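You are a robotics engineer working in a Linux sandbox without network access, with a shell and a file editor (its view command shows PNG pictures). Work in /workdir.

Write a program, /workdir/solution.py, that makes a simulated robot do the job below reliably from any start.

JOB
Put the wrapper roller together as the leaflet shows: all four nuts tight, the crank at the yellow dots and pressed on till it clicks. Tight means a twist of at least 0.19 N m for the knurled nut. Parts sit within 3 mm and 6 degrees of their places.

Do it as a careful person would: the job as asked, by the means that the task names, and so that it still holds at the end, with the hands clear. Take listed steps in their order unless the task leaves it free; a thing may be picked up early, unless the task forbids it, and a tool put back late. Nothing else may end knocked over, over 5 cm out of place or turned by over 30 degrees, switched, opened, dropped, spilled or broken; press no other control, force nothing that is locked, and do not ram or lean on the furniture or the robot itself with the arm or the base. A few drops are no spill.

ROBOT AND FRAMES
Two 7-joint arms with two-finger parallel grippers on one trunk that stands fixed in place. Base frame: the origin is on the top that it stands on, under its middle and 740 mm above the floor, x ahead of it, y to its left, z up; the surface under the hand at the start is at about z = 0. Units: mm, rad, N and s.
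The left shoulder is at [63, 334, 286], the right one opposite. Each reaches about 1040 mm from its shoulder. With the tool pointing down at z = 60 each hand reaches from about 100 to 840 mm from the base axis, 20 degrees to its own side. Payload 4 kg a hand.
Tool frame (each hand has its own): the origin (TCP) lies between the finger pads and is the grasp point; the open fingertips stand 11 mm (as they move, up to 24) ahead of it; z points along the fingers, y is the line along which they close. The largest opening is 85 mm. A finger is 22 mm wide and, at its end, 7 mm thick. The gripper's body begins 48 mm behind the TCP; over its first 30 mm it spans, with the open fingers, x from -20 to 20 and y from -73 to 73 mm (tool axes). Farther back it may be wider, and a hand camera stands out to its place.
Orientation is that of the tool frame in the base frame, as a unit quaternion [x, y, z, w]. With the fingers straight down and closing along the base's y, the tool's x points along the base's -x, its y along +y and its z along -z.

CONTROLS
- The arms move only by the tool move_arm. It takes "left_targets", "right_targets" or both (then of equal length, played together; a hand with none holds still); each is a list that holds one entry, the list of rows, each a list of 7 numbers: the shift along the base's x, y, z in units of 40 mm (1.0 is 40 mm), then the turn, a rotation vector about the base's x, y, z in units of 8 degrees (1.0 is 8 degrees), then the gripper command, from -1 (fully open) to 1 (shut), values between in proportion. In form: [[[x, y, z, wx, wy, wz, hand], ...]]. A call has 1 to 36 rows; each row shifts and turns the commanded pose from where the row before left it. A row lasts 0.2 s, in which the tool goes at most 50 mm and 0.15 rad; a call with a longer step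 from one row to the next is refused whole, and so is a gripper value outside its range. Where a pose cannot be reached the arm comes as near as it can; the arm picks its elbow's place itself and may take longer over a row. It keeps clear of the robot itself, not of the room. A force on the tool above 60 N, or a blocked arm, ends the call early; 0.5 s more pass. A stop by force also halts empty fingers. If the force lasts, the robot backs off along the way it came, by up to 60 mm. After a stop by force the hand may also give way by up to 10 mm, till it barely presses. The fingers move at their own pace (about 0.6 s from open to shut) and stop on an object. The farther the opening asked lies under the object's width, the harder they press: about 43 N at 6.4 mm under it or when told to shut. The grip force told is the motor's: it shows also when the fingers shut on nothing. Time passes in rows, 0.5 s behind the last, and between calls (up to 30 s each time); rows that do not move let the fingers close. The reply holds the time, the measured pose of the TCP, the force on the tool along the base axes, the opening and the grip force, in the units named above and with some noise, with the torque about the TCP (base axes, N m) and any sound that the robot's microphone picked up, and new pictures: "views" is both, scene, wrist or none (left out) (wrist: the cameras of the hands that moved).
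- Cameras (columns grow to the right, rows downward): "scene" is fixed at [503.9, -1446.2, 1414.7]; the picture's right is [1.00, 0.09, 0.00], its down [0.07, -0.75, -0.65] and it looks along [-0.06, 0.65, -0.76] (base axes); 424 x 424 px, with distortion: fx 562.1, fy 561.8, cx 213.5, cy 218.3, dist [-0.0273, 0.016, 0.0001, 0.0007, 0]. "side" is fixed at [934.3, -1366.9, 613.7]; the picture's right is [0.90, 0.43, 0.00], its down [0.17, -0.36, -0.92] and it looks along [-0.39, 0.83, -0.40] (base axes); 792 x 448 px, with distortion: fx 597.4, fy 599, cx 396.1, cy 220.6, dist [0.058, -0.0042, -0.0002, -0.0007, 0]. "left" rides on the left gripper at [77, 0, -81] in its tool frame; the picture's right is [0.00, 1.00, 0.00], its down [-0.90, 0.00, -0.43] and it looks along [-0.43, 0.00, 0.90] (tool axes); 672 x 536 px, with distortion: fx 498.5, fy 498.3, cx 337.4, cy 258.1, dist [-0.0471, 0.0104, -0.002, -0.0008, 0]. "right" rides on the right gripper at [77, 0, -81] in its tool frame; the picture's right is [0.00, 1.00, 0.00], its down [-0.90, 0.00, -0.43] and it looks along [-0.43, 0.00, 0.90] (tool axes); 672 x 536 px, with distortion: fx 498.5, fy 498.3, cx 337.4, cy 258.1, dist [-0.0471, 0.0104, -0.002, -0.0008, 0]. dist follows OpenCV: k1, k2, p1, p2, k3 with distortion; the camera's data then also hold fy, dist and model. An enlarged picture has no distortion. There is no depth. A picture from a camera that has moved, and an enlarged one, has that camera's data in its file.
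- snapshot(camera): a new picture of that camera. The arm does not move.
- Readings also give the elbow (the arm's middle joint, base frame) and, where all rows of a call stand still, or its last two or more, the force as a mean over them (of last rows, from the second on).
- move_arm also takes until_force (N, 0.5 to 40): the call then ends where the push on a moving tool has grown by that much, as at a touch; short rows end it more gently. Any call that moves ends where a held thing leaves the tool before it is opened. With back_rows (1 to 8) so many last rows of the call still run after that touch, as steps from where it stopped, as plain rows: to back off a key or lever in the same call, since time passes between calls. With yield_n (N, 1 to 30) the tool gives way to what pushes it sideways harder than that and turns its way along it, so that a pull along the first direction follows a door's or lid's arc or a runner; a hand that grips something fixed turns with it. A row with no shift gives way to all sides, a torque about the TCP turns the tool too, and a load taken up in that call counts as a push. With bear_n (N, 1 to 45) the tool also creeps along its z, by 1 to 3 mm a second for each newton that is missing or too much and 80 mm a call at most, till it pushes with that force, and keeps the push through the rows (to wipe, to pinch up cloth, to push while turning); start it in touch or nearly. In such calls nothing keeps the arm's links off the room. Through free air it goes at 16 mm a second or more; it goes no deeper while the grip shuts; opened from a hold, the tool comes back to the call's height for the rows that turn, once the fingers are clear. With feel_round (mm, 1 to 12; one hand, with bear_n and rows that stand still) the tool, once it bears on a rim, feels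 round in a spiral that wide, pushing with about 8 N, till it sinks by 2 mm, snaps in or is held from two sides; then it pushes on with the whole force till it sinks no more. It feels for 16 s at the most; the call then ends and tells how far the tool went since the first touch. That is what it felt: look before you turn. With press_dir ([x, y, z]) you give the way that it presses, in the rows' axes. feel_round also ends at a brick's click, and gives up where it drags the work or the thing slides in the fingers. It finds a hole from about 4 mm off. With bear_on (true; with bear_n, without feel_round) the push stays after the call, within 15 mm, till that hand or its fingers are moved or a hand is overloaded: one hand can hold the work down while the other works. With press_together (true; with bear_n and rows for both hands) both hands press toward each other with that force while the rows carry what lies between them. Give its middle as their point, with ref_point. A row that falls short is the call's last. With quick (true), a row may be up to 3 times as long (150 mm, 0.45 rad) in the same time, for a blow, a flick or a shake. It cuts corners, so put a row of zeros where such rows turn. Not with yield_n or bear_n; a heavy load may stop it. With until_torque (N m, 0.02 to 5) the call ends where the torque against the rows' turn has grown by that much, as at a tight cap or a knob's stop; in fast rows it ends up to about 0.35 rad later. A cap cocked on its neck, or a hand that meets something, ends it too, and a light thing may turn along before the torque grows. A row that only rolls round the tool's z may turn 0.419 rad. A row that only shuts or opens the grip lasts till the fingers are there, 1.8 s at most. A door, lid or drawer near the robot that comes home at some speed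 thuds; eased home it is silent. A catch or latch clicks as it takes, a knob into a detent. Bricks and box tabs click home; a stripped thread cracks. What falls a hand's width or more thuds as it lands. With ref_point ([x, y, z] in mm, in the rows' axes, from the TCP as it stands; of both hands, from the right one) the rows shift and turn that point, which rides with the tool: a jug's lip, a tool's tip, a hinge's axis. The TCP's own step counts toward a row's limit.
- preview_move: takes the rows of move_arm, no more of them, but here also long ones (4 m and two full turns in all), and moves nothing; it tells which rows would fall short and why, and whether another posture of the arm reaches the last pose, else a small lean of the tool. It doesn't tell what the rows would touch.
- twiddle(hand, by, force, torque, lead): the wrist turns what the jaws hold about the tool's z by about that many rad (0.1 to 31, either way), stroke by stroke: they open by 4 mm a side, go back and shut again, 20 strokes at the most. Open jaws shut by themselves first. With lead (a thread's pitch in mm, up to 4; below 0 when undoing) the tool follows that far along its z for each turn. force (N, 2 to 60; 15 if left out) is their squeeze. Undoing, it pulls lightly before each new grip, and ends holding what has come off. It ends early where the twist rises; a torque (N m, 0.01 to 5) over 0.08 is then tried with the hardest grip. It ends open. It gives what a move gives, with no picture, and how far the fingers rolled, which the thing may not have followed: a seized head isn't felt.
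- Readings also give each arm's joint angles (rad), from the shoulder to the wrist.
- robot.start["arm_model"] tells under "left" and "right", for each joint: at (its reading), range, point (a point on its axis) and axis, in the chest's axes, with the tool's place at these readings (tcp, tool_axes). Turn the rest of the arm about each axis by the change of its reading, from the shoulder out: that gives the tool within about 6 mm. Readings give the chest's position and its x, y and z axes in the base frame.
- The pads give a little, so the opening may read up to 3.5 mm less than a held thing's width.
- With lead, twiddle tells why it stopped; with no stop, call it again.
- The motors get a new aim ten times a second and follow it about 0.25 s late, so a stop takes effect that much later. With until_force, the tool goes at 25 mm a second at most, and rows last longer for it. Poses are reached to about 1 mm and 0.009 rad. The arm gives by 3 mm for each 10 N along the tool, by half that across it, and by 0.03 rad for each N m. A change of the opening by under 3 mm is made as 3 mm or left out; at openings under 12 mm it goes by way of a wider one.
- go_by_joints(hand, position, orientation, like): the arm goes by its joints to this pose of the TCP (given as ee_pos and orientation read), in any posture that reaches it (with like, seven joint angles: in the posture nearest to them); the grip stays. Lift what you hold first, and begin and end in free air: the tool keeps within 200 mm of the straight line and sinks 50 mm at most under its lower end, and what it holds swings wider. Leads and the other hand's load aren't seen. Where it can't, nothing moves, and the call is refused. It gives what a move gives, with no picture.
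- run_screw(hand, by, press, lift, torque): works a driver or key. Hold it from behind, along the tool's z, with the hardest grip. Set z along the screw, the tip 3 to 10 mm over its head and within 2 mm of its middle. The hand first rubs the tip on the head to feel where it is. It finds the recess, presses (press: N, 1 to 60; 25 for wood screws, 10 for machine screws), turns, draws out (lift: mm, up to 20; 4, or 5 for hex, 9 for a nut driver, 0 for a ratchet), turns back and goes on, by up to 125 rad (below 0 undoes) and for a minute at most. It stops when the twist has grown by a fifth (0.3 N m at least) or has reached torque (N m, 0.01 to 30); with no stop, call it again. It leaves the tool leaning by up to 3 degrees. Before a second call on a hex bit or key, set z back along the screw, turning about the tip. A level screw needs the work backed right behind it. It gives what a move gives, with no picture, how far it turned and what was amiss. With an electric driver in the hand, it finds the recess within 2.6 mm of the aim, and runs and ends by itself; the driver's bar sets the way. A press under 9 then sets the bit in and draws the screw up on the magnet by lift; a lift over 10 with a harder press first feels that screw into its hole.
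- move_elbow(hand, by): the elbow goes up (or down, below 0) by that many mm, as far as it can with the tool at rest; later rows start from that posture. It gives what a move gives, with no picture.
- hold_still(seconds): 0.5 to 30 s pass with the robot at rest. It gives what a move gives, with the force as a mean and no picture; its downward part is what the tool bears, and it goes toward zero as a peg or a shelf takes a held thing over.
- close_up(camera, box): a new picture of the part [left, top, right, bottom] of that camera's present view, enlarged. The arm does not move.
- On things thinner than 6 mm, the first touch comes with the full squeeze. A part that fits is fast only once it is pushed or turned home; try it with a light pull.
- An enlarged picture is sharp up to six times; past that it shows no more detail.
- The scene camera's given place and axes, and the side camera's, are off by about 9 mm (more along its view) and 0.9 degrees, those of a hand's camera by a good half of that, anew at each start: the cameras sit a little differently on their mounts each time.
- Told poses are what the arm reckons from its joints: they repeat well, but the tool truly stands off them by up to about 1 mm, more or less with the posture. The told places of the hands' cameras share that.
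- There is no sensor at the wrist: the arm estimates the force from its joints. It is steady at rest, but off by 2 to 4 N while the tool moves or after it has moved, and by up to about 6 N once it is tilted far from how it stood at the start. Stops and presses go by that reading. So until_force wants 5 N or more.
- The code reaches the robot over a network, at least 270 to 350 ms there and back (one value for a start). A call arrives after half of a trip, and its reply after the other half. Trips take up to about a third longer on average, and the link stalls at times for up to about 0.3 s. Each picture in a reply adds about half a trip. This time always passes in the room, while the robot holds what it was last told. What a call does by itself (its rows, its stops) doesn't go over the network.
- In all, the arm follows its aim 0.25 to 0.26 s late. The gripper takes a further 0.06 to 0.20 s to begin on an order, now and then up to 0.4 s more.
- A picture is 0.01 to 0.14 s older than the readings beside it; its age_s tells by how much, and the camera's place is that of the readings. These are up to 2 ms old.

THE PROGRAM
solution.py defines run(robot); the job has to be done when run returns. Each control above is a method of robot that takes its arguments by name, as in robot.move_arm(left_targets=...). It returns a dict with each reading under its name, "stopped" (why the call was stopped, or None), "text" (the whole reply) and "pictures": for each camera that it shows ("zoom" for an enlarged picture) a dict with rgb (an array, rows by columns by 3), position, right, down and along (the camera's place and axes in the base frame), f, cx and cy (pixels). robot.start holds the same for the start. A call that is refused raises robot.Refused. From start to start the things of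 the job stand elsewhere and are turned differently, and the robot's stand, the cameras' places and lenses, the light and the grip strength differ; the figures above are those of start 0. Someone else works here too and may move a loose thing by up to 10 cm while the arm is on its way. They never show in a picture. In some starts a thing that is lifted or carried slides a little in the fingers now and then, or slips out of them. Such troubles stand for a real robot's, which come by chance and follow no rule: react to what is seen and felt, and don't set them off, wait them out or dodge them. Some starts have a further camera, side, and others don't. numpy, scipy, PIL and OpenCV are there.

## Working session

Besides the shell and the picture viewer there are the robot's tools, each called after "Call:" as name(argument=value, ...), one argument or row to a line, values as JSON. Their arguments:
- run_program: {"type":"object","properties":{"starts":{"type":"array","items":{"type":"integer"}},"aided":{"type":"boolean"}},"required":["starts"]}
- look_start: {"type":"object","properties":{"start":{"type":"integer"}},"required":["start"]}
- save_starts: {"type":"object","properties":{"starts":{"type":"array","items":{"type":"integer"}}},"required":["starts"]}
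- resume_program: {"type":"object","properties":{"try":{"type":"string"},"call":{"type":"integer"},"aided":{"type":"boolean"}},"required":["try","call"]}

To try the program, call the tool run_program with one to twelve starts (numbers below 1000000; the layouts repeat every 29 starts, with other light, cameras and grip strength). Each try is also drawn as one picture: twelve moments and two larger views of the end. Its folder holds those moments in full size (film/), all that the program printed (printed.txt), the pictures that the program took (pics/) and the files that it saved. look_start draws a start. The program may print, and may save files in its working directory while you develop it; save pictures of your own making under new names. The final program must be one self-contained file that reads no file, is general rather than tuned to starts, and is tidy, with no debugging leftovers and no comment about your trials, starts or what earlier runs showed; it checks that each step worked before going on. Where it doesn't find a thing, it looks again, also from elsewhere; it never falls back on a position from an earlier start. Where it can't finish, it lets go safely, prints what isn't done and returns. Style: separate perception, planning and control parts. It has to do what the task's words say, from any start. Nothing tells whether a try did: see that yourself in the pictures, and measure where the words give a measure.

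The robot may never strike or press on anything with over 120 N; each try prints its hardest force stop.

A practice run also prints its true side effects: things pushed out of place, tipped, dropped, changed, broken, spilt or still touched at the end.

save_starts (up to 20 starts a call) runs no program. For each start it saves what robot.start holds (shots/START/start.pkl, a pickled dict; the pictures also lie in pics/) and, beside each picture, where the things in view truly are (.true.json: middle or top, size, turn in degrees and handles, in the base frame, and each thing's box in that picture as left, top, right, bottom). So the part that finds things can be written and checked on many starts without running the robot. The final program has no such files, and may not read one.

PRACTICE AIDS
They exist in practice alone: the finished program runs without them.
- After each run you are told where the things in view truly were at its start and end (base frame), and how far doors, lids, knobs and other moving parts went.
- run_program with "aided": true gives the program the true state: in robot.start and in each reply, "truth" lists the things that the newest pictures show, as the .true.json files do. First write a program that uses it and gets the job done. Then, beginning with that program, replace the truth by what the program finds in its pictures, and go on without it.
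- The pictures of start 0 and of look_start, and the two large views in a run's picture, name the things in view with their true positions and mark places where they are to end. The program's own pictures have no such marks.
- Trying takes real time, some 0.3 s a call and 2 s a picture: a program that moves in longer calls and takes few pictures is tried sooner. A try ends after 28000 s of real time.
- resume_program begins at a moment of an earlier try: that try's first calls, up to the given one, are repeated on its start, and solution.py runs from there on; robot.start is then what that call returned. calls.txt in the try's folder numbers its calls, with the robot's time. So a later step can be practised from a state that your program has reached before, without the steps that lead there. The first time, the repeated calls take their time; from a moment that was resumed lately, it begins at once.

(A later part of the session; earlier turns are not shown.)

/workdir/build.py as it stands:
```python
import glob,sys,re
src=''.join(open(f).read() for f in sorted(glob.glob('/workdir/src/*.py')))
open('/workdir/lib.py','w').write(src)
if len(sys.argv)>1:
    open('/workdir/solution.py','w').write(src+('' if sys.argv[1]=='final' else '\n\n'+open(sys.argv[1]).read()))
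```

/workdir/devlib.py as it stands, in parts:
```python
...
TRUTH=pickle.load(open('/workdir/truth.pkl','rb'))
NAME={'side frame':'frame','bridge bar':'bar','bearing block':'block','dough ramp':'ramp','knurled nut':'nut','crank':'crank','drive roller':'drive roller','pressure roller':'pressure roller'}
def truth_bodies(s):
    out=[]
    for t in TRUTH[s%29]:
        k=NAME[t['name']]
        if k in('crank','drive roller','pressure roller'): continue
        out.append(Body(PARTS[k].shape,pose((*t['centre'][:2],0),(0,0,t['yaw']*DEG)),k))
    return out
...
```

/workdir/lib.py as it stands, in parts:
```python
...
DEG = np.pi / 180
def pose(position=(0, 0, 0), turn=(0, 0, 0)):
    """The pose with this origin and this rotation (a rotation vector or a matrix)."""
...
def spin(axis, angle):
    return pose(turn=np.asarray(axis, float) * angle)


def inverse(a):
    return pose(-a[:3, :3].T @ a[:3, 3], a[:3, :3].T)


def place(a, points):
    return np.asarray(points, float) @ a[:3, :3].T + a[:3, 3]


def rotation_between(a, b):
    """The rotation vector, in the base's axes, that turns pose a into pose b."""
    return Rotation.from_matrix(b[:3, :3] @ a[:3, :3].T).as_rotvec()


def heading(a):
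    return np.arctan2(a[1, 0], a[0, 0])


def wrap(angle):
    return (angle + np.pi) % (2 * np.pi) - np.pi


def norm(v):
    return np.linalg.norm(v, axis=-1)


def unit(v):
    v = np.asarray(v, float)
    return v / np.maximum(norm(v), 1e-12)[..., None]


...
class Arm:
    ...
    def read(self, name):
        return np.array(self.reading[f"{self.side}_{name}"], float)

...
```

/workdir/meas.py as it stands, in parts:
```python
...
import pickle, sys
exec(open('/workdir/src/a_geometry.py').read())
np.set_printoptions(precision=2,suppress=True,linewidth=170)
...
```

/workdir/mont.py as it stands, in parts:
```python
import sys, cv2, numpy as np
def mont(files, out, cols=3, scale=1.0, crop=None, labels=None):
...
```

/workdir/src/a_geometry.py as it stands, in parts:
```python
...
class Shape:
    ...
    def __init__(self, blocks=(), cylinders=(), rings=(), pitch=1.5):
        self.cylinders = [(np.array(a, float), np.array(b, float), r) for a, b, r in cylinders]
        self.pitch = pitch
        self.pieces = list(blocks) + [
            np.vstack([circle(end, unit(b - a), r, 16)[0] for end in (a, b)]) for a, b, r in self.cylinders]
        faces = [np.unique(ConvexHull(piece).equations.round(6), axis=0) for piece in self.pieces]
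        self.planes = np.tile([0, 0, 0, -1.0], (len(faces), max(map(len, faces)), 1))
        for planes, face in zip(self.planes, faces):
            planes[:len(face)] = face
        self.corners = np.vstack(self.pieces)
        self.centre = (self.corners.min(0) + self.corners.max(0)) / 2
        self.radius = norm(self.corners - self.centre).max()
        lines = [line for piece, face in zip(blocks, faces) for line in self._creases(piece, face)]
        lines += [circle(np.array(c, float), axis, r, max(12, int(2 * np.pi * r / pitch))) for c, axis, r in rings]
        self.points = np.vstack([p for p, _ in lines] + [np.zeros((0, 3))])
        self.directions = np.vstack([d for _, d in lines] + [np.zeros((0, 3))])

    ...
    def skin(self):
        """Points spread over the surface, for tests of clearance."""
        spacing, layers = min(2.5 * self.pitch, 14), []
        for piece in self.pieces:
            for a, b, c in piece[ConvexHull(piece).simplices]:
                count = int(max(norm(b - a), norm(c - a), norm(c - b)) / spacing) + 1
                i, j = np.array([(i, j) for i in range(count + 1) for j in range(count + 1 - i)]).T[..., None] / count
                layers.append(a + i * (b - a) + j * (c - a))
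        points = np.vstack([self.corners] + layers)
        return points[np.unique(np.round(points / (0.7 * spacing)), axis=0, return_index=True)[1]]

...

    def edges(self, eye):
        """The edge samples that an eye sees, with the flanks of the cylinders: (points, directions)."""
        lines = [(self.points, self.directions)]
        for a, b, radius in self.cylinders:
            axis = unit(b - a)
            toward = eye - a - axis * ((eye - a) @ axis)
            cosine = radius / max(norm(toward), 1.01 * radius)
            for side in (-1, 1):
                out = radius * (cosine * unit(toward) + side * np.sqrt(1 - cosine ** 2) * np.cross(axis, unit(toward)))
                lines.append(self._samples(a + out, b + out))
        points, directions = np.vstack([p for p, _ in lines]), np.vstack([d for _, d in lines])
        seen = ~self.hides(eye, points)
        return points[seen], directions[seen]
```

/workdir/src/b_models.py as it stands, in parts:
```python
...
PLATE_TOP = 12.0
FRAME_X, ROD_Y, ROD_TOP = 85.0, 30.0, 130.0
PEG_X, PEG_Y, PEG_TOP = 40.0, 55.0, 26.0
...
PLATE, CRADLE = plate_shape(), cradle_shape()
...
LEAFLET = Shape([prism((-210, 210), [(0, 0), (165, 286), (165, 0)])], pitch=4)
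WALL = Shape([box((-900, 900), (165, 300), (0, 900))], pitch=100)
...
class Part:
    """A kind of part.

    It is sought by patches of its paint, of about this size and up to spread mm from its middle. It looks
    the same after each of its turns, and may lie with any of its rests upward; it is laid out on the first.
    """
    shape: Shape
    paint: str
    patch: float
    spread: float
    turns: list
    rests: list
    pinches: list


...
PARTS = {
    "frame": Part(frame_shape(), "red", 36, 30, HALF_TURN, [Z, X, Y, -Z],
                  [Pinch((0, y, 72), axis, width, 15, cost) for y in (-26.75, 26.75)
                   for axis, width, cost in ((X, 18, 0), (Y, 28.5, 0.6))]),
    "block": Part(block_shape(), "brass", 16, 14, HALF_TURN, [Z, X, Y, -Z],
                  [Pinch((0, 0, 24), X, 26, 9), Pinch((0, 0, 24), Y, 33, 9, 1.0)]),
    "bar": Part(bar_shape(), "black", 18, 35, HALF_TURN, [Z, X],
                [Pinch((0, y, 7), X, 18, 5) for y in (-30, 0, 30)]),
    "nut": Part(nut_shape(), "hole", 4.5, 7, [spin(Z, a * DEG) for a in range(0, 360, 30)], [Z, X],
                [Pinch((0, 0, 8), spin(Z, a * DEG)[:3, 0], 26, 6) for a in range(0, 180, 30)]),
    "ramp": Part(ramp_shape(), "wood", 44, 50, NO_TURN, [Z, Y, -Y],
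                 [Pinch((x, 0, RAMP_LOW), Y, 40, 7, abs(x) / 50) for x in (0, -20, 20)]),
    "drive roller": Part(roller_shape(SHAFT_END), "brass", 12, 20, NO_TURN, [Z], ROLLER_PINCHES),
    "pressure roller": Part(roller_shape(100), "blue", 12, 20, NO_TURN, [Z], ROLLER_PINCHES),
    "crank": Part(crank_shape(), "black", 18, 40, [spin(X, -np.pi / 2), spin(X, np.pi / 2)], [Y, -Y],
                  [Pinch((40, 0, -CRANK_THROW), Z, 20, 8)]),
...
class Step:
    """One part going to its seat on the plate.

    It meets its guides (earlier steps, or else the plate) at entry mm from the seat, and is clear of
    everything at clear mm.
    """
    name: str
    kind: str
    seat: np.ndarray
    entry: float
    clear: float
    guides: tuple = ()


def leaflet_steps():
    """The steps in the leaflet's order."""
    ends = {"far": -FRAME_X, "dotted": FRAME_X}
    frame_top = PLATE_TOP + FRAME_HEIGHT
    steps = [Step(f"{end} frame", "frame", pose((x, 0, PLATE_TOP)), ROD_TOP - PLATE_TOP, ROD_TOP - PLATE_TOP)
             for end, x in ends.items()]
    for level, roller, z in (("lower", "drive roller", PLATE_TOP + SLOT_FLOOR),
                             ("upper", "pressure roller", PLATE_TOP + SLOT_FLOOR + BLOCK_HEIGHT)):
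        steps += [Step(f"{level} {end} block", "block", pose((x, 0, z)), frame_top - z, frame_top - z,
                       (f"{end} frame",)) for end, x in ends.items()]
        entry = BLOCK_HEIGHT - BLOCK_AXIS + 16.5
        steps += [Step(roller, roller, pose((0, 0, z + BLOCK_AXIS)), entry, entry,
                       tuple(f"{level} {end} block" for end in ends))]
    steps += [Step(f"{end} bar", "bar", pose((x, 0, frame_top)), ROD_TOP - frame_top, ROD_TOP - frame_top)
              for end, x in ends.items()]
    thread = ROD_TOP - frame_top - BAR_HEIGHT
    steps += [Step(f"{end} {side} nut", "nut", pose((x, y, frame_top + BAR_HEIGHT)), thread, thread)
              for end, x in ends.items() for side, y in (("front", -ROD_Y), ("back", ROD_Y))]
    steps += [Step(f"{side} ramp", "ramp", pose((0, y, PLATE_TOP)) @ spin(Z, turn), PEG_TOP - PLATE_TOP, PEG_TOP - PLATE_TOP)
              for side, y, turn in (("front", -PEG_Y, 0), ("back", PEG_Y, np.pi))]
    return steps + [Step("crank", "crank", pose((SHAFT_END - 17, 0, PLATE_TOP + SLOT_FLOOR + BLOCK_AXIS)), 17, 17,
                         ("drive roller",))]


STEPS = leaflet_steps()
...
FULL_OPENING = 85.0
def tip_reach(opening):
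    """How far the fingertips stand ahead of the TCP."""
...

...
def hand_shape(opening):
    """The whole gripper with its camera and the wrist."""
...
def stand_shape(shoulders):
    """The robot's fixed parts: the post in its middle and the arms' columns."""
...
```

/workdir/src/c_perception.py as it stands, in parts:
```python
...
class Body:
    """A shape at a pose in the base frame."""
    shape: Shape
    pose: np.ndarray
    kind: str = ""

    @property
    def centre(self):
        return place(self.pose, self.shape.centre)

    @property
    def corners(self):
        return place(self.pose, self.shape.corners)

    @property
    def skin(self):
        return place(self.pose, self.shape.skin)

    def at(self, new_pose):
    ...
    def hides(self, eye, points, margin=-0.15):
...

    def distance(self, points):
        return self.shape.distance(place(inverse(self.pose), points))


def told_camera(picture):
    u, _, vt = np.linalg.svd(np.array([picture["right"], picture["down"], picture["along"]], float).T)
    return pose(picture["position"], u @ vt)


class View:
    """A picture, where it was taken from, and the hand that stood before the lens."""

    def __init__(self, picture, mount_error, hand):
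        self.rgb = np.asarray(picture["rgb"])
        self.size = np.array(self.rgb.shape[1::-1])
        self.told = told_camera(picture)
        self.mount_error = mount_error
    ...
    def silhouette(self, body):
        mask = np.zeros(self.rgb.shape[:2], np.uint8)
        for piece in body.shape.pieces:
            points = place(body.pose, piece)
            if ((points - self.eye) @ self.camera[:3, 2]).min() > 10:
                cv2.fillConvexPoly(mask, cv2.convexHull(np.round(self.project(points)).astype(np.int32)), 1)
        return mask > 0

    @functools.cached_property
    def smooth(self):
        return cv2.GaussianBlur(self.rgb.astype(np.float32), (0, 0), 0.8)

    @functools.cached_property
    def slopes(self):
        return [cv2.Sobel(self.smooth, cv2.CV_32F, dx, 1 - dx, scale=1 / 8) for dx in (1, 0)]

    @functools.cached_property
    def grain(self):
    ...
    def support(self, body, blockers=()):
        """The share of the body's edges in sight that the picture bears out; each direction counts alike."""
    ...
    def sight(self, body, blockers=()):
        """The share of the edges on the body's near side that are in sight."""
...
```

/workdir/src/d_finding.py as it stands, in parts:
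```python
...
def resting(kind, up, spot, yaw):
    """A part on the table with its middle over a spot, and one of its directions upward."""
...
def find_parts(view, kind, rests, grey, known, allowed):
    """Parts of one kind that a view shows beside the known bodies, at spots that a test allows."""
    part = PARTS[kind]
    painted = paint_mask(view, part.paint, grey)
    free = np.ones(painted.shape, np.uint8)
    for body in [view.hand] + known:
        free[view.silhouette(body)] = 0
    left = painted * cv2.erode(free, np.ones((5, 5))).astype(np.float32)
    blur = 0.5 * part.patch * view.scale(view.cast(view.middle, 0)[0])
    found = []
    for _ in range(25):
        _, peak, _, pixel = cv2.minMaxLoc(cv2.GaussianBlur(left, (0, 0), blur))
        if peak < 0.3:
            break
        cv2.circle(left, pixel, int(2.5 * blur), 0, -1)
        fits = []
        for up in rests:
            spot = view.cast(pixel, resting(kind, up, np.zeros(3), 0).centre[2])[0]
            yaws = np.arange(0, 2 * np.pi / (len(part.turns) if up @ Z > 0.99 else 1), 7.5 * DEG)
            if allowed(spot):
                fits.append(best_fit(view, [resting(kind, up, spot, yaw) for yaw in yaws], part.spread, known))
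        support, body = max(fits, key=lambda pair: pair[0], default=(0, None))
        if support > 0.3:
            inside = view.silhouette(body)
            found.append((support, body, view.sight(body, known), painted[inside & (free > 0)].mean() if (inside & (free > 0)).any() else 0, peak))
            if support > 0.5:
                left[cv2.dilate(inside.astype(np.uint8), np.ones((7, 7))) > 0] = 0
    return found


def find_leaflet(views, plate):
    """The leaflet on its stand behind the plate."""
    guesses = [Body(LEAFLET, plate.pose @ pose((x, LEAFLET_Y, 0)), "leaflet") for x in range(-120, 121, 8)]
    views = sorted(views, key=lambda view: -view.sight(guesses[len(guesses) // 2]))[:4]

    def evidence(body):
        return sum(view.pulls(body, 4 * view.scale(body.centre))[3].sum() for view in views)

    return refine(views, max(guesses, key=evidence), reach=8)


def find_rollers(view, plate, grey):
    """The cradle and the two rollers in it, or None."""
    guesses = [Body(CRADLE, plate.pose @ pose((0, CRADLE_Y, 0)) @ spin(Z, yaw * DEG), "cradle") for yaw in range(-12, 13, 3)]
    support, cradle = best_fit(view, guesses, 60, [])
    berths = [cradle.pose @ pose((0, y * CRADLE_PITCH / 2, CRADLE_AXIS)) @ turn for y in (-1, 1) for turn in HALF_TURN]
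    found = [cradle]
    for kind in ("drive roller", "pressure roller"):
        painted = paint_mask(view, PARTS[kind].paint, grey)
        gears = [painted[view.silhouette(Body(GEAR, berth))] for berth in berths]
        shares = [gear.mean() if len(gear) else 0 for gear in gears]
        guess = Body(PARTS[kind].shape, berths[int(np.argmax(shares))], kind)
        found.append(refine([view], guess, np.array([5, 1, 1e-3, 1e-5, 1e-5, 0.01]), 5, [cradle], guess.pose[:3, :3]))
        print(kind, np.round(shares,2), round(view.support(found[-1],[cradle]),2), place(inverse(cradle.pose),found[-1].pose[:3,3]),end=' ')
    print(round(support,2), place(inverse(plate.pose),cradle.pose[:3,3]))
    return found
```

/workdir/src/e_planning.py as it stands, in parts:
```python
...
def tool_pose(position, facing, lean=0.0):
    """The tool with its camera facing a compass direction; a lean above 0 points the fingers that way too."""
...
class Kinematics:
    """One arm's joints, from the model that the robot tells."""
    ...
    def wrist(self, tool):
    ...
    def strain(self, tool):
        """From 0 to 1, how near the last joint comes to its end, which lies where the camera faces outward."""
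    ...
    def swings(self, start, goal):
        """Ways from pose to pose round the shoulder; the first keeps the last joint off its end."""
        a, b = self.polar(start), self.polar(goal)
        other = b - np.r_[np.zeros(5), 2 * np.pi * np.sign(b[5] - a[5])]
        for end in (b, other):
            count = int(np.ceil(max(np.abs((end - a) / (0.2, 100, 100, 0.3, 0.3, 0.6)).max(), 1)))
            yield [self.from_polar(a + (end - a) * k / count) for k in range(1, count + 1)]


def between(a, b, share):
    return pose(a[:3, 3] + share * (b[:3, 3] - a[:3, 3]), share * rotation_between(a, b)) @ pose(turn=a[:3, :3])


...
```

View /workdir/v/a.png

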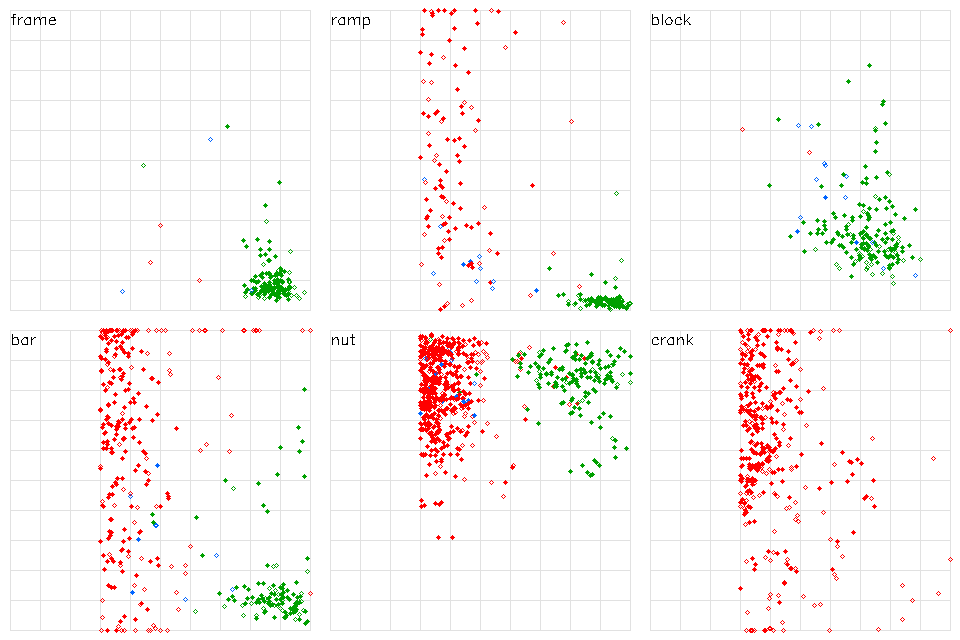

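```bash
cd /workdir; python3 - <<'E'
p='src/b_models.py'; s=open(p).read()
s=s.replace('''    It is sought by patches of its paint, of about this size and up to spread mm from its middle. It looks
    the same after each of its turns, and may lie with any of its rests upward; it is laid out on the first.
    """
    shape: Shape
    paint: str
    patch: float
    spread: float
''','''    It is sought by patches of its paint, of about this size and up to spread mm from its middle, and is
    taken as found with these shares of its edges and of its paint. It can be fitted after each of its
    turns, and may lie with any of its rests upward.
    """
    shape: Shape
    paint: str
    patch: float
    spread: float
    proof: tuple
''')
for k,v in (('"red", 36, 30,','(0.65, 0.3)'),('"brass", 16, 14,','(0.55, 0.15)'),('"black", 18, 35,','(0.66, 0.15)'),('"hole", 4.5, 7,','(0.64, 0.02)'),('"wood", 44, 50,','(0.72, 0.6)'),('"brass", 12, 20,','(0.5, 0)'),('"blue", 12, 20,','(0.5, 0)'),('"black", 18, 40,','(0.58, 0.25)')):
    assert k in s; s=s.replace(k,k+' '+v+',')
s=s.replace('''    guides: tuple = ()
''','''    guides: tuple = ()
    way: tuple = (0, 0, 1)
    release: np.ndarray = field(default_factory=pose)
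''')
s=s.replace('''PEG_TOP - PLATE_TOP, PEG_TOP - PLATE_TOP)''','''7, 7,
                   release=pose((0, 0, 8), 10 * DEG * X))''')
s=s.replace('''("drive roller",))]''','''("drive roller",), (1, 0, 0))]''')
open(p,'w').write(s)

p='src/d_finding.py'; s=open(p).read()
a=s.index('        if support > 0.3:'); b=s.index('def find_leaflet')
s=s[:a]+'''        if support > part.proof[0] and view.sight(body, known) > 0.7 and not any(body.overlaps(b) for b in known + found):
            inside = view.silhouette(body)
            if np.sum(painted & inside & (free > 0)) > part.proof[1] * np.sum(inside & (free > 0)):
                found.append(body)
                left[cv2.dilate(inside.astype(np.uint8), np.ones((7, 7))) > 0] = 0
    return found


'''+s[b:]
s=s.replace('''        print(kind, np.round(shares,2), round(view.support(found[-1],[cradle]),2), place(inverse(cradle.pose),found[-1].pose[:3,3]),end=' ')
    print(round(support,2), place(inverse(plate.pose),cradle.pose[:3,3]))
    return found
''','''        if max(shares) < 0.25 or view.support(found[-1], [cradle]) < PARTS[kind].proof[0]:
            found.pop()
    return found if support > 0.4 else []
''').replace('''The cradle and the two rollers in it, or None.''','''The cradle and the rollers in it, as far as a view shows them.''')
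open(p,'w').write(s)

p='src/c_perception.py'; s=open(p).read()
s=s.replace('''        return self.shape.distance(place(inverse(self.pose), points))
''','''        return self.shape.distance(place(inverse(self.pose), points))

    def gap_to(self, other, most=30.0):
        """The distance to another body, as far as it is under the most that matters."""
        small, large = sorted((self, other), key=lambda body: body.shape.radius)
        if large.distance(small.centre[None])[0] > small.shape.radius + most:
            return most
        return min(most, large.distance(small.skin).min())

    def overlaps(self, other):
        return self.gap_to(other, 0.0) < -2.5
''')
open(p,'w').write(s)

p='src/e_planning.py'; s=open(p).read()
a=s.index('def between(')
s=s[:a]+'''    def within_reach(self, tool, spare=12.0):
        """A pose, drawn toward the shoulder or pushed off it as far as the arm needs."""
        offset = self.wrist(tool) - self.shoulder
        span = np.clip(norm(offset), self.spans[0] + spare, self.spans[1] - spare)
        radius = np.sqrt(max(span ** 2 - offset[2] ** 2, 0))
        return pose(np.r_[unit(offset[:2]) * radius - offset[:2], 0]) @ tool

    def effort(self, tool):
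        """A cost for holding a pose; infinite out of reach."""
        slack = self.slack(tool)
        return np.inf if slack < 6 else 1.5 * self.strain(tool) + 0.5 * max(0, 1 - slack / 40)


def between(a, b, share):
    return pose(a[:3, 3] + share * (b[:3, 3] - a[:3, 3]), share * rotation_between(a, b)) @ pose(turn=a[:3, :3])


def subdivided(path, stride=35.0):
    """The poses along a path after its first, at most a stride apart."""
    poses = []
    for a, b in zip(path, path[1:]):
        count = int(np.ceil(max(norm(b[:3, 3] - a[:3, 3]), 150 * norm(rotation_between(a, b)), 1) / stride))
        poses += [between(a, b, k / count) for k in range(1, count + 1)]
    return poses


def backed(tool, distance):
    return tool @ pose(-distance * Z)


def hand_at(tool, opening):
    return Body(hand_shape(int(min(round(opening), FULL_OPENING))), tool)


def clearance(mover, bodies):
    return min([mover.gap_to(body) for body in bodies] + [30.0])


def tilt_of(body):
    """How far a part would have to be tipped to lie as it is laid out."""
    return min(np.arccos(np.clip((body.pose @ inverse(turn))[2, 2], -1, 1)) for turn in PARTS[body.kind].turns)


@dataclass
class World:
    """What is known to stand where."""
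    room: list
    plate: Body = None
    loose: list = field(default_factory=list)
    fitted: dict = field(default_factory=dict)

    def bodies(self, *without):
        known = self.room + [self.plate] + self.loose + list(self.fitted.values())
        return [body for body in known if body is not None and body not in without]

    def missing(self):
        """The kinds of which fewer are known than the steps need."""
        known = [body.kind for body in self.bodies()]
        return [kind for kind in PARTS if known.count(kind) < sum(step.kind == kind for step in STEPS)]

    def on_bench(self, point):
        x, y, _ = place(inverse(self.plate.pose), point).T
        return (np.abs(x) < 560) & (np.abs(y) < 400)

    def spots(self, pitch):
        """Points on the table about the plate, with nothing known on them."""
        spots = place(self.plate.pose, [(x, y, 0) for x in np.arange(-510, 511, pitch) for y in np.arange(-360, 361, pitch)])
        return spots[np.min([body.distance(spots + 5 * Z) for body in self.bodies()], 0) > 8]


@dataclass
class Grasp:
    """The tool's pose in a part's frame, the part's width there and the opening to come with."""
    tool: np.ndarray
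    width: float
    opening: float
    cost: float


class Planner:
    """Chooses viewpoints, grasps, places to put things and the ways between them."""

    LEANS = np.array([0, -10, 10, -20, 20, -32, 32, -45, 45, -55]) * DEG
    TRAVEL_HEIGHT = ROD_TOP + 18

    def __init__(self, kinematics, world):
        self.kinematics, self.world = kinematics, world

    def viewpoints(self, mount, target, distance, facing):
        """Tool poses from which the camera sees a point, those that look most steeply and turn least first."""
        found = []
        for way, lean, stretch in itertools.product(np.arange(0, 360, 20) * DEG, np.array([-22, -10, 2, 14, 26]) * DEG,
                                                    (1, 0.8)):
            tool = tool_pose((0, 0, 0), way, lean)
            tool[:3, 3] = target - place(tool @ mount, (0, 0, distance * stretch))
            cost = lean + 3 * (1 - stretch) + 0.25 * abs(wrap(way - facing)) + self.kinematics.effort(tool)
            if np.isfinite(cost) and self.kinematics.slack(tool) > 20 and tool[2, 3] > self.TRAVEL_HEIGHT + 15:
                found.append((cost, len(found), tool))
        for _, _, tool in sorted(found):
            eye, bodies = place(tool, mount[:3, 3]), self.world.bodies()
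            near = [body for body in bodies if body.distance(target[None])[0] > 5]
            if not any(body.hides(eye, target[None], 3)[0] for body in near) and self.room_for(tool, 85, bodies) > 25:
                yield tool

    @staticmethod
    def room_for(tool, opening, bodies, load=None):
        """The least gap between the hand with its load and some bodies; below 0 if the hand meets the table."""
        hand = hand_at(tool, opening)
        if hand.corners[:, 2].min() < 0.8:
            return -1.0
        return min([clearance(hand, bodies)] + ([clearance(load.at(tool @ load.pose), bodies)] if load else []))

    def routes(self, start, goal, opening, load):
        """Ways from pose to pose over the top of everything, that keep clear of all known bodies."""
        def lifted(tool, extra):
            movers = [hand_at(tool, opening)] + ([load.at(tool @ load.pose)] if load else [])
            rise = self.TRAVEL_HEIGHT + extra - min(mover.corners[:, 2].min() for mover in movers)
            return pose(max(rise, 0) * Z) @ tool

        bodies = self.world.bodies()
        needed = min([12.0] + [self.room_for(tool, opening, bodies, load) - 2 for tool in (start, goal)])
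        for extra, choice in ((0, 0), (60, 0), (140, 0), (0, 1), (140, 1), (240, 0)):
            first, last = (self.kinematics.within_reach(lifted(tool, extra)) for tool in (start, goal))
            swing = [lifted(tool, extra) for tool in list(self.kinematics.swings(first, last))[choice]]
            path = [start] + [self.kinematics.within_reach(tool) for tool in [first] + swing] + [goal]
            if all(self.room_for(tool, opening, bodies, load) >= needed for tool in subdivided(path)):
                yield path[1:]

    def grasps(self, body):
        """All grasps of a part as it lies that the arm can hold, whatever stands round it; the easiest first."""
        found = []
        for pinch, side, lean in itertools.product(PARTS[body.kind].pinches, (-1, 1), self.LEANS):
            axis, foot = body.pose[:3, :3] @ pinch.axis, place(body.pose, pinch.point)
            edge = 9 * np.clip(lean / (40 * DEG), -1, 1)
            foot[2] = max(foot[2] - pinch.depth, body.corners[:, 2].min() + 2) + (11 - abs(edge)) * abs(np.sin(lean))
            tool = tool_pose(foot, np.arctan2(axis[1], axis[0]) + side * np.pi / 2, lean)
            tool = tool @ pose((-edge, 0, -tip_reach(pinch.width)))
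            cost = pinch.cost + 2.5 * abs(lean) + self.kinematics.effort(tool)
            if abs(axis[2]) < 0.3 and np.isfinite(cost):
                found.append(Grasp(inverse(body.pose) @ tool, pinch.width, pinch.width, cost))
        return sorted(found, key=lambda grasp: grasp.cost)

    def usable(self, body, grasp, others):
        """The grasp with the opening that leaves most room to go in and out, or None if there is no room."""
        tool = body.pose @ grasp.tool
        load = body.at(inverse(grasp.tool))
        for play, needed in ((20, 8), (14, 4), (9, 2)):
            opening = min(grasp.width + play, FULL_OPENING)
            room = min(self.room_for(backed(tool, distance), opening, others) for distance in (0, 30, 65))
            if room >= needed and hand_at(tool, opening).gap_to(body) > 0.5:
                carried = min(clearance(load.at(backed(tool, distance) @ load.pose), others) for distance in (30, 65))
                if carried > min(2, clearance(body, others) - 1):
                    return Grasp(grasp.tool, grasp.width, opening, grasp.cost + (20 - play) / 20)
        return None

    def fitting(self, step, grasp, others):
        """With a grasp, the best of a part's poses for letting it go at its seat: (cost, its turn) or None."""
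        found = []
        for turn in PARTS[step.kind].turns:
            tool = self.world.plate.pose @ step.seat @ step.release @ turn @ grasp.tool
            way = self.world.plate.pose[:3, :3] @ step.way
            stages = [pose(way * share * (step.clear + 5)) @ tool for share in (0, 0.3, 0.6, 1)]
            lean = np.arccos(np.clip(-tool[2, 2], -1, 1))
            cost = max(map(self.kinematics.effort, stages)) + (np.inf if step.kind == "nut" and lean > 0.05 else 0)
            if lean < 36 * DEG and np.isfinite(cost):
                found.append((cost, len(found), turn, stages))
        for cost, _, turn, stages in sorted(found):
            room = min(self.room_for(tool, grasp.width + 5, others) for tool in stages)
            if room > 0.5:
                return cost + 0.5 * max(0, 1 - room / 5), turn
        return None

    def direct(self, body, step, barred=()):
        """The best grasp that takes a part straight to its seat: (cost, grasp) or None."""
        others, best = self.world.bodies(body), None
        for grasp in self.grasps(body):
            if best and grasp.cost >= best[0]:
                break
            fit = self.fitting(step, grasp, others)
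            grasp = fit and self.usable(body, grasp, others)
            if grasp and (not best or grasp.cost + fit[0] < best[0]):
                best = grasp.cost + fit[0], grasp
        return best

    def free_spots(self, body):
        """Roomy spots on the table within easy reach, the best first."""
        spots, others = self.world.spots(35), self.world.bodies(body)
        room = np.min([other.distance(spots + 10 * Z) for other in others], 0) - body.shape.radius
        radius = norm((spots - self.kinematics.shoulder)[:, :2])
        x, y, _ = place(inverse(self.world.plate.pose), spots).T
        cost = np.abs(radius - 420) / 200 + norm(spots - body.centre) / 600 - np.minimum(room, 50) / 25
        safe = (room > 8) & (np.abs(x) < 340) & (y > -230) & (y < 200)
        return spots[safe][np.argsort(cost[safe])]

    def shelf(self, body, grasp, step):
        """Where to put a held part down, so that it can be gripped better: the part there, or None."""
        others = self.world.bodies(body)
        rests = [up for up in PARTS[body.kind].rests if abs(grasp.tool[:3, 1] @ up) < 0.05]
        rests.sort(key=lambda up: tilt_of(resting(body.kind, up, np.zeros(3), 0)))
        for up, spot in itertools.product(rests, self.free_spots(body)[:12]):
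            options = [resting(body.kind, up, spot, yaw) for yaw in np.arange(0, 360, 30) * DEG]
            if tilt_of(options[0]) > max(tilt_of(body) - 0.5, 0.1):
                break
            for put in sorted(options, key=lambda put: self.kinematics.effort(put.pose @ grasp.tool)):
                tool = put.pose @ grasp.tool
                if (tool[2, 2] < -0.5 and self.kinematics.effort(tool) < 0.5 and self.usable(put, grasp, others)
                        and (tilt_of(put) > 0.1 or self.direct_from(put, body, step))):
                    return put
        return None

    def direct_from(self, put, body, step):
        """Whether a part that was moved elsewhere could go to its seat with an easy grasp."""
        moved = World(self.world.room, self.world.plate, [b for b in self.world.loose if b is not body], self.world.fitted)
        plan = Planner(self.kinematics, moved).direct(put, step)
        return plan is not None and plan[0] < 1.8

    def relay(self, body, step):
        """A grasp that takes a part to a better place on the table, or None."""
        others = self.world.bodies(body)
        usable = filter(None, (self.usable(body, grasp, others) for grasp in self.grasps(body)))
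        return next((grasp for grasp in itertools.islice(usable, 14) if self.shelf(body, grasp, step)), None)
'''
s=s.replace('''for k in range(1, count + 1)]


    def within_reach''','''for k in range(1, count + 1)]

    def within_reach''')
open(p,'w').write(s)
E
python3 build.py
cat >> devlib.py <<'E'
def truth_world(s):
    st=pickle.load(open(f'/workdir/shots/{s}/start.pkl','rb')); K=Kinematics(st,'right')
    stand=Body(stand_shape([K.shoulder,Kinematics(st,'left').shoulder]),np.eye(4),'stand')
    R={NAME[t['name']]:t for t in TRUTH[s]}; a,b=np.array(R['drive roller']['centre']),np.array(R['pressure roller']['centre'])
    c=place(spin(Z,45*DEG),(a+b)/2); u=round((c[0]-25)/50)*50+25; v=round((c[1]-167-30)/50)*50+30
    plate=Body(PLATE,spin(Z,-45*DEG)@pose((u,v,0)),'plate'); yaw=spin(Z,(R['drive roller']['yaw']-90)*DEG)
    room=[stand,Body(CRADLE,pose((*((a+b)/2)[:2],0))@yaw,'cradle'),Body(LEAFLET,plate.pose@pose((0,255,0)),'leaflet'),Body(WALL,plate.pose@pose((0,255,0)),'wall')]
    loose=truth_bodies(s)+[Body(PARTS[k].shape,pose(R[k]['centre'])@yaw,k) for k in ('drive roller','pressure roller')]
    return K,World(room,plate,loose)
E
cat > t4.py <<'E'
from devlib import *
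import sys,time
for s in map(int,sys.argv[1:]):
    K,W=truth_world(s); P=Planner(K,W); out=[]; t0=time.time()
    for step in STEPS:
        c=[b for b in W.loose if b.kind==step.kind]
        if not c: continue
        plans=[(p[0],i,p[1]) for i,b in enumerate(c) for p in [P.direct(b,step)] if p]
        if plans:
            cost,i,g=min(plans); b=c[i]; t=b.pose@g.tool; lean=np.arccos(-t[2,2])/DEG
            if cost>1 or lean>1: out.append(f'{step.kind[:5]}:{cost:.1f}/{lean:.0f}/{g.opening-g.width:.0f}')
        else:
            rs=[(b,g) for b in c for g in [P.relay(b,step)] if g]
            if rs: b,g=rs[0]; t=b.pose@g.tool; out.append(f'RELAY {step.kind}/{np.arccos(-t[2,2])/DEG:.0f}')
            else: b=c[0]; out.append(f'FAIL {step.name} {b.centre[:2]} r={norm((b.centre-K.shoulder)[:2]):.0f}')
        W.loose.remove(b); W.fitted[step.name]=b.at(W.plate.pose@step.seat)
    print(s,f'{time.time()-t0:.0f}s',' '.join(out),flush=True)
E
export OMP_NUM_THREADS=1 OPENBLAS_NUM_THREADS=1; timeout 500 python3 t4.py 0 10
```

```text
0 24s frame:0.8/10/20 RELAY block/20 bar:0.7/10/20 RELAY nut/10 RELAY nut/32
10 9s frame:1.0/10/14 bar:0.7/10/20 bar:1.6/32/20 RELAY nut/10 ramp:0.8/10/20
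```

```bash
cd /workdir; export OMP_NUM_THREADS=1 OPENBLAS_NUM_THREADS=1; (timeout 560 python3 t4.py $(seq 1 2 28) >o0 2>&1 & timeout 560 python3 t4.py $(seq 2 2 28) >o1 2>&1; wait); sort -n o0 o1
```

```text
1 20s frame:0.6/10/20 RELAY block/45 bar:1.2/20/20 RELAY nut/20 ramp:0.8/10/20
2 8s block:1.4/32/20 bar:1.6/32/20 RELAY nut/20 RELAY ramp/45
3 16s block:1.4/32/20 RELAY block/20 ramp:0.8/10/20
4 21s block:1.2/20/20 RELAY nut/20 ramp:0.8/10/20
5 8s RELAY block/45 RELAY bar/32 RELAY nut/32 ramp:0.8/10/20
6 18s frame:0.7/10/20 RELAY block/45 block:1.4/32/20 RELAY block/20 RELAY nut/20 ramp:0.8/10/20
7 22s bar:1.8/32/20 RELAY nut/32 RELAY nut/10 ramp:0.8/10/20
8 39s RELAY block/20 block:0.7/10/14 FAIL upper dotted block [ 457. -357.] r=398 RELAY nut/20 RELAY nut/20
9 21s RELAY block/45 RELAY block/45 RELAY nut/10 ramp:1.2/20/20 RELAY ramp/32
10 9s frame:1.0/10/14 bar:0.7/10/20 bar:1.6/32/20 RELAY nut/10 ramp:0.8/10/20
11 20s frame:1.1/20/20 RELAY block/55 RELAY nut/32
12 26s RELAY block/0 bar:1.4/20/20 RELAY nut/20 ramp:0.8/10/20
13 12s block:1.1/20/20 RELAY nut/20 RELAY nut/10 ramp:0.8/10/20
14 11s block:1.1/20/20 block:1.7/32/20 RELAY nut/32 RELAY nut/10 ramp:0.6/10/20
15 11s frame:0.7/10/20 block:1.1/20/20 RELAY block/45 RELAY nut/32 RELAY nut/32
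16 12s block:0.4/10/20 block:2.1/32/20 ramp:0.8/10/20
17 20s frame:1.2/20/20 block:0.9/20/20 bar:0.7/10/20 bar:1.3/20/20 RELAY nut/20 RELAY nut/10 ramp:1.3/20/20
18 11s frame:0.7/10/20 block:1.6/32/20 RELAY block/32 bar:1.4/20/20 RELAY nut/10
19 17s RELAY block/10 RELAY nut/32 RELAY nut/20
20 39s frame:0.9/20/20 block:0.7/10/14 block:1.7/32/14 RELAY nut/10 ramp:0.8/10/20
21 53s frame:0.7/10/14 block:0.4/10/20 FAIL dotted bar [ 633. -296.] r=574 RELAY nut/10 ramp:0.8/10/20
22 14s RELAY block/20 bar:1.1/10/20 RELAY nut/10 ramp:0.8/10/20
23 11s frame:1.1/20/20 RELAY block/45 RELAY nut/32 RELAY nut/10 ramp:0.8/10/20 ramp:1.3/10/14
24 16s frame:0.7/10/20 block:0.6/10/20 block:1.4/32/20 bar:1.5/20/20 RELAY nut/32
26 12s block:1.7/32/14 bar:1.6/32/20 RELAY nut/32
```

```bash
cd /workdir; tail -n 3 o0 o1; export OMP_NUM_THREADS=1 OPENBLAS_NUM_THREADS=1; (timeout 250 python3 t4.py 25 >o0 2>&1 & timeout 250 python3 t4.py 27 28 >o1 2>&1; wait); cat o0 o1; python3 - <<'E'
from devlib import *
for s,p in ((8,(457,-357)),(21,(633,-296))):
    K,W=truth_world(s); b=min(W.loose,key=lambda b:norm(b.centre[:2]-p))
    print(s,b.kind,heading(b.pose)/DEG,[(o.kind,round(b.gap_to(o,80))) for o in W.bodies(b) if b.gap_to(o,80)<70])
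E
```

```text
==> o0 <==
19 17s RELAY block/10 RELAY nut/32 RELAY nut/20
21 53s frame:0.7/10/14 block:0.4/10/20 FAIL dotted bar [ 633. -296.] r=574 RELAY nut/10 ramp:0.8/10/20
23 11s frame:1.1/20/20 RELAY block/45 RELAY nut/32 RELAY nut/10 ramp:0.8/10/20 ramp:1.3/10/14

==> o1 <==
22 14s RELAY block/20 bar:1.1/10/20 RELAY nut/10 ramp:0.8/10/20
24 16s frame:0.7/10/20 block:0.6/10/20 block:1.4/32/20 bar:1.5/20/20 RELAY nut/32
26 12s block:1.7/32/14 bar:1.6/32/20 RELAY nut/32
27 41s frame:0.9/10/20 block:0.5/10/20 RELAY block/10 bar:0.7/10/20 bar:2.2/32/20 RELAY nut/45 ramp:0.8/10/20
8 block 171.0 [('plate', -1)]
21 bar -132.0 [('ramp', 19)]
```

```bash
cd /workdir; export OMP_NUM_THREADS=1 OPENBLAS_NUM_THREADS=1; python3 - <<'E'
from devlib import *
print(len(hand_shape(40).skin),hand_shape(40).planes.shape,hand_shape(40).radius,{k:(len(p.shape.skin),p.shape.planes.shape) for k,p in PARTS.items()},len(PLATE.skin),PLATE.planes.shape)
E
timeout 300 python3 -m cProfile -s tottime t4.py 7 | head -22 | cut -c1-150
```

```text
1703 (15, 18, 4) 200.21322361672844 {'frame': (2238, (3, 7, 4)), 'block': (1402, (7, 7, 4)), 'bar': (568, (1, 6, 4)), 'nut': (1078, (1, 18, 4)), 'ramp': (1847, (1, 6, 4)), 'drive roller': (3002, (3, 18, 4)), 'pressure roller': (2923, (3, 18, 4)), 'crank': (1555, (4, 18, 4))} 3962 (9, 18, 4)
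7 24s bar:1.8/32/20 RELAY nut/32 RELAY nut/10 ramp:0.8/10/20
         7120752 function calls (7068598 primitive calls) in 24.259 seconds

   Ordered by: internal time

   ncalls  tottime  percall  cumtime  percall filename:lineno(function)
   195614   14.740    0.000   14.740    0.000 {method 'reduce' of 'numpy.ufunc' objects}
    45812    3.731    0.000   18.534    0.000 lib.py:145(distance)
    93131    0.494    0.000    0.513    0.000 lib.py:36(place)
    97504    0.379    0.000    0.379    0.000 {Rodrigues}
    27528    0.356    0.000    2.072    0.000 lib.py:852(polar)
    33971    0.340    0.000    1.118    0.000 numeric.py:1556(cross)
   205014    0.278    0.000    0.439    0.000 numeric.py:1420(normalize_axis_tuple)
   142943    0.227    0.000    0.909    0.000 lib.py:19(pose)
    42731    0.213    0.000   19.078    0.000 lib.py:426(distance)
    80405    0.202    0.000    0.327    0.000 _linalg.py:2623(norm)
   142950    0.199    0.000    0.272    0.000 _twodim_base_impl.py:176(eye)
   102507    0.190    0.000    0.712    0.000 numeric.py:1482(moveaxis)
       21    0.161    0.008    0.161    0.008 {method 'argsort' of 'numpy.ndarray' objects}
    45395    0.151    0.000    0.345    0.000 lib.py:32(inverse)
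      639    0.144    0.000   17.584    0.028 lib.py:1032(fitting)
    65459    0.100    0.000    0.100    0.000 _methods.py:98(_clip)
```

```bash
cd /workdir; python3 - <<'E'
p='src/a_geometry.py'; s=open(p).read()
a=s.index('    def distance(self, points)'); b=s.index('    def edges(self, eye)')
s=s[:a]+'''    def distance(self, points):
        """A lower bound of how far points lie outside; below 0 inside."""
        return (self.planes[..., :3] @ points.T + self.planes[..., 3:]).max(1).min(0)

    def hides(self, eye, points, margin=-0.15):
        """Which points the shape, grown by a margin, hides from an eye."""
        normals = self.planes[..., :3]
        height = normals @ eye + self.planes[..., 3] - margin * norm(normals)
        rate = normals @ (points - eye).T
        rate[np.abs(rate) < 1e-9] = 1e-9
        crossing = -height[..., None] / rate
        enter = np.where(rate < 0, crossing, 0).max(1)
        leave = np.where(rate > 0, crossing, 1).min(1)
        return (enter < np.minimum(leave, 1)).any(0)

'''+s[b:]
s=s.replace("spacing, layers = min(2.5 * self.pitch, 14), []","spacing, layers = np.clip(2.5 * self.pitch, 4, 14), []")
open(p,'w').write(s)
p='src/c_perception.py'; s=open(p).read()
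s=s.replace('''    @property
    def centre(self):''','''    @functools.cached_property
    def centre(self):''').replace('''    @property
    def corners(self):''','''    @functools.cached_property
    def corners(self):''').replace('''    @property
    def skin(self):
        return place(self.pose, self.shape.skin)

''','')
s=s.replace('''        if large.distance(small.centre[None])[0] > small.shape.radius + most:
            return most
        return min(most, large.distance(small.skin).min())
''','''        if norm(small.centre - large.centre) > small.shape.radius + large.shape.radius + most:
            return most
        relative = inverse(large.pose) @ small.pose
        if large.shape.distance(place(relative, small.shape.balls[:, :3])[:]).__sub__(small.shape.balls[:, 3]).min() > most:
            return most
        return min(most, large.shape.distance(place(relative, small.shape.skin)).min())
''').replace('''large.shape.distance(place(relative, small.shape.balls[:, :3])[:]).__sub__(small.shape.balls[:, 3]).min() > most''','''(large.shape.distance(place(relative, small.shape.middles)) - small.shape.radii).min() > most''')
open(p,'w').write(s)
p='src/a_geometry.py'; s=open(p).read()
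s=s.replace('''        self.radius = norm(self.corners - self.centre).max()
''','''        self.radius = norm(self.corners - self.centre).max()
        self.middles = np.array([piece.mean(0) for piece in self.pieces])
        self.radii = np.array([norm(piece - piece.mean(0)).max() for piece in self.pieces])
''')
open(p,'w').write(s)
p='src/e_planning.py'; s=open(p).read()
s=s.replace('''        rests = [up for up''','''        if tilt_of(body) > -1 and not any(True for _ in [0]): pass
        rests = [up for up''').replace('''        if tilt_of(body) > -1 and not any(True for _ in [0]): pass
''','')
a=s.index('    def direct_from('); b=s.index('    def relay(')
s=s[:a]+s[b:]
s=s.replace('''    def direct(self, body, step, barred=()):
        """The best grasp that takes a part straight to its seat: (cost, grasp) or None."""
        others, best = self.world.bodies(body), None
''','''    def direct(self, body, step, others):
        """The best grasp that takes a part straight to its seat: (cost, grasp) or None."""
        best = None
''')
a=s.index('    def shelf('); b=s.index('    def relay(')
s=s[:a]+'''    def shelf(self, body, grasp, step):
        """Where to put a part down from a grasp, upright or nearer to it and easy to grip; or None."""
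        others = self.world.bodies(body)
        rests = [up for up in PARTS[body.kind].rests if abs(grasp.tool[:3, 1] @ up) < 0.05]
        rests.sort(key=lambda up: tilt_of(resting(body.kind, up, np.zeros(3), 0)))
        for up, spot in itertools.product(rests, self.free_spots(body)[:10]):
            options = [resting(body.kind, up, spot, yaw) for yaw in np.arange(0, 360, 30) * DEG]
            if tilt_of(options[0]) > max(tilt_of(body) - 0.5, 0.1):
                break
            for put in sorted(options, key=lambda put: self.kinematics.effort(put.pose @ grasp.tool))[:6]:
                tool = put.pose @ grasp.tool
                if tool[2, 2] < -0.5 and self.kinematics.effort(tool) < 0.5 and self.usable(put, grasp, others):
                    if tilt_of(put) > 0.1 or step is None or self.direct(put, step, others):
                        return put
        return None

'''+s[b:]
open(p,'w').write(s)
E
sed -i 's/P.direct(b,step)/P.direct(b,step,W.bodies(b))/' t4.py; python3 build.py; export OMP_NUM_THREADS=1 OPENBLAS_NUM_THREADS=1; timeout 100 python3 t4.py 7 28; python3 - <<'E'
from devlib import *
for s in (25,28):
  K,W=truth_world(s); P=Planner(K,W); W.loose=[]
  for step in STEPS:
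    b=resting(step.kind,PARTS[step.kind].rests[0],np.array([330,-560,0]),0.3); b2=resting(step.kind,PARTS[step.kind].rests[0],np.array([330,-560,0]),3.3)
    ok=[(round(np.arccos(-(x.pose@g.tool)[2,2])/DEG),round(f[0],1)) for x in (b,) for g in P.grasps(x) for f in [P.fitting(step,g,W.bodies())] if f]
    print(s,step.name,len(ok),ok[:4])
    W.fitted[step.name]=b.at(W.plate.pose@step.seat)
E
```

```text
7 7s bar:1.8/32/20 RELAY nut/32 RELAY nut/10 ramp:0.8/10/20
25 far frame 54 [(0, 0.0), (0, np.float64(0.1)), (10, np.float64(0.2)), (10, 0.0)]
25 dotted frame 54 [(0, 0.0), (0, 0.0), (10, 0.0), (10, 0.0)]
25 lower far block 2 [(0, 0.0), (0, 0.0)]
25 lower dotted block 2 [(0, 0.0), (0, 0.0)]
25 drive roller 36 [(0, 0.0), (0, 0.0), (0, 0.0), (0, 0.0)]
25 upper far block 12 [(0, 0.0), (10, np.float64(0.4)), (10, 0.0), (0, 0.0)]
25 upper dotted block 12 [(0, 0.0), (10, 0.0), (10, 0.0), (0, 0.0)]
25 pressure roller 42 [(0, 0.0), (0, 0.0), (0, 0.0), (0, 0.0)]
25 far bar 24 [(0, np.float64(0.3)), (0, np.float64(0.3)), (10, np.float64(0.3)), (10, np.float64(0.3))]
25 dotted bar 24 [(0, np.float64(0.3)), (0, np.float64(0.3)), (10, np.float64(0.3)), (10, np.float64(0.3))]
25 far front nut 12 [(0, np.float64(0.2)), (0, np.float64(0.2)), (0, np.float64(0.2)), (0, np.float64(0.2))]
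25 far back nut 12 [(0, np.float64(0.2)), (0, np.float64(0.2)), (0, np.float64(0.2)), (0, np.float64(0.2))]
25 dotted front nut 12 [(0, np.float64(0.2)), (0, np.float64(0.2)), (0, np.float64(0.2)), (0, np.float64(0.2))]
25 dotted back nut 12 [(0, np.float64(0.2)), (0, np.float64(0.2)), (0, np.float64(0.2)), (0, np.float64(0.2))]
25 front ramp 0 []
25 back ramp 30 [(0, np.float64(0.1)), (0, np.float64(0.1)), (0, np.float64(0.1)), (0, np.float64(0.1))]
25 crank 12 [(0, 0.0), (0, 0.0), (10, 0.0), (10, 0.0)]
28 far frame 54 [(0, np.float64(0.1)), (0, np.float64(1.5)), (10, np.float64(1.5)), (10, 0.0)]
28 dotted frame 54 [(0, 0.0), (0, 0.0), (10, 0.0), (10, 0.0)]
28 lower far block 0 []
28 lower dotted block 2 [(0, 0.0), (0, 0.0)]
28 drive roller 21 [(0, np.float64(0.3)), (0, np.float64(0.3)), (0, np.float64(0.4)), (0, np.float64(0.4))]
28 upper far block 12 [(0, np.float64(0.3)), (10, 1.4), (10, 0.0), (0, np.float64(0.3))]
28 upper dotted block 12 [(0, 0.0), (10, np.float64(0.1)), (10, 0.0), (0, 0.0)]
28 pressure roller 34 [(0, np.float64(0.1)), (0, np.float64(0.1)), (0, np.float64(0.2)), (0, np.float64(0.2))]
28 far bar 24 [(0, np.float64(0.3)), (0, np.float64(1.7)), (10, np.float64(1.6)), (10, np.float64(0.3))]
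28 dotted bar 24 [(0, np.float64(0.3)), (0, np.float64(0.3)), (10, np.float64(0.3)), (10, np.float64(0.3))]
28 far front nut 12 [(0, np.float64(0.6)), (0, np.float64(0.6)), (0, np.float64(0.6)), (0, np.float64(0.6))]
28 far back nut 12 [(0, np.float64(0.2)), (0, np.float64(0.2)), (0, np.float64(0.2)), (0, np.float64(0.2))]
28 dotted front nut 12 [(0, np.float64(0.2)), (0, np.float64(0.2)), (0, np.float64(0.2)), (0, np.float64(0.2))]
28 dotted back nut 12 [(0, np.float64(0.2)), (0, np.float64(0.2)), (0, np.float64(0.2)), (0, np.float64(0.2))]
28 front ramp 2 [(20, np.float64(0.6)), (20, np.float64(0.6))]
28 back ramp 30 [(0, np.float64(0.1)), (0, np.float64(0.1)), (0, np.float64(0.1)), (0, np.float64(0.1))]
28 crank 12 [(0, 0.0), (0, 0.1), (10, 0.0), (10, 0.0)]
```

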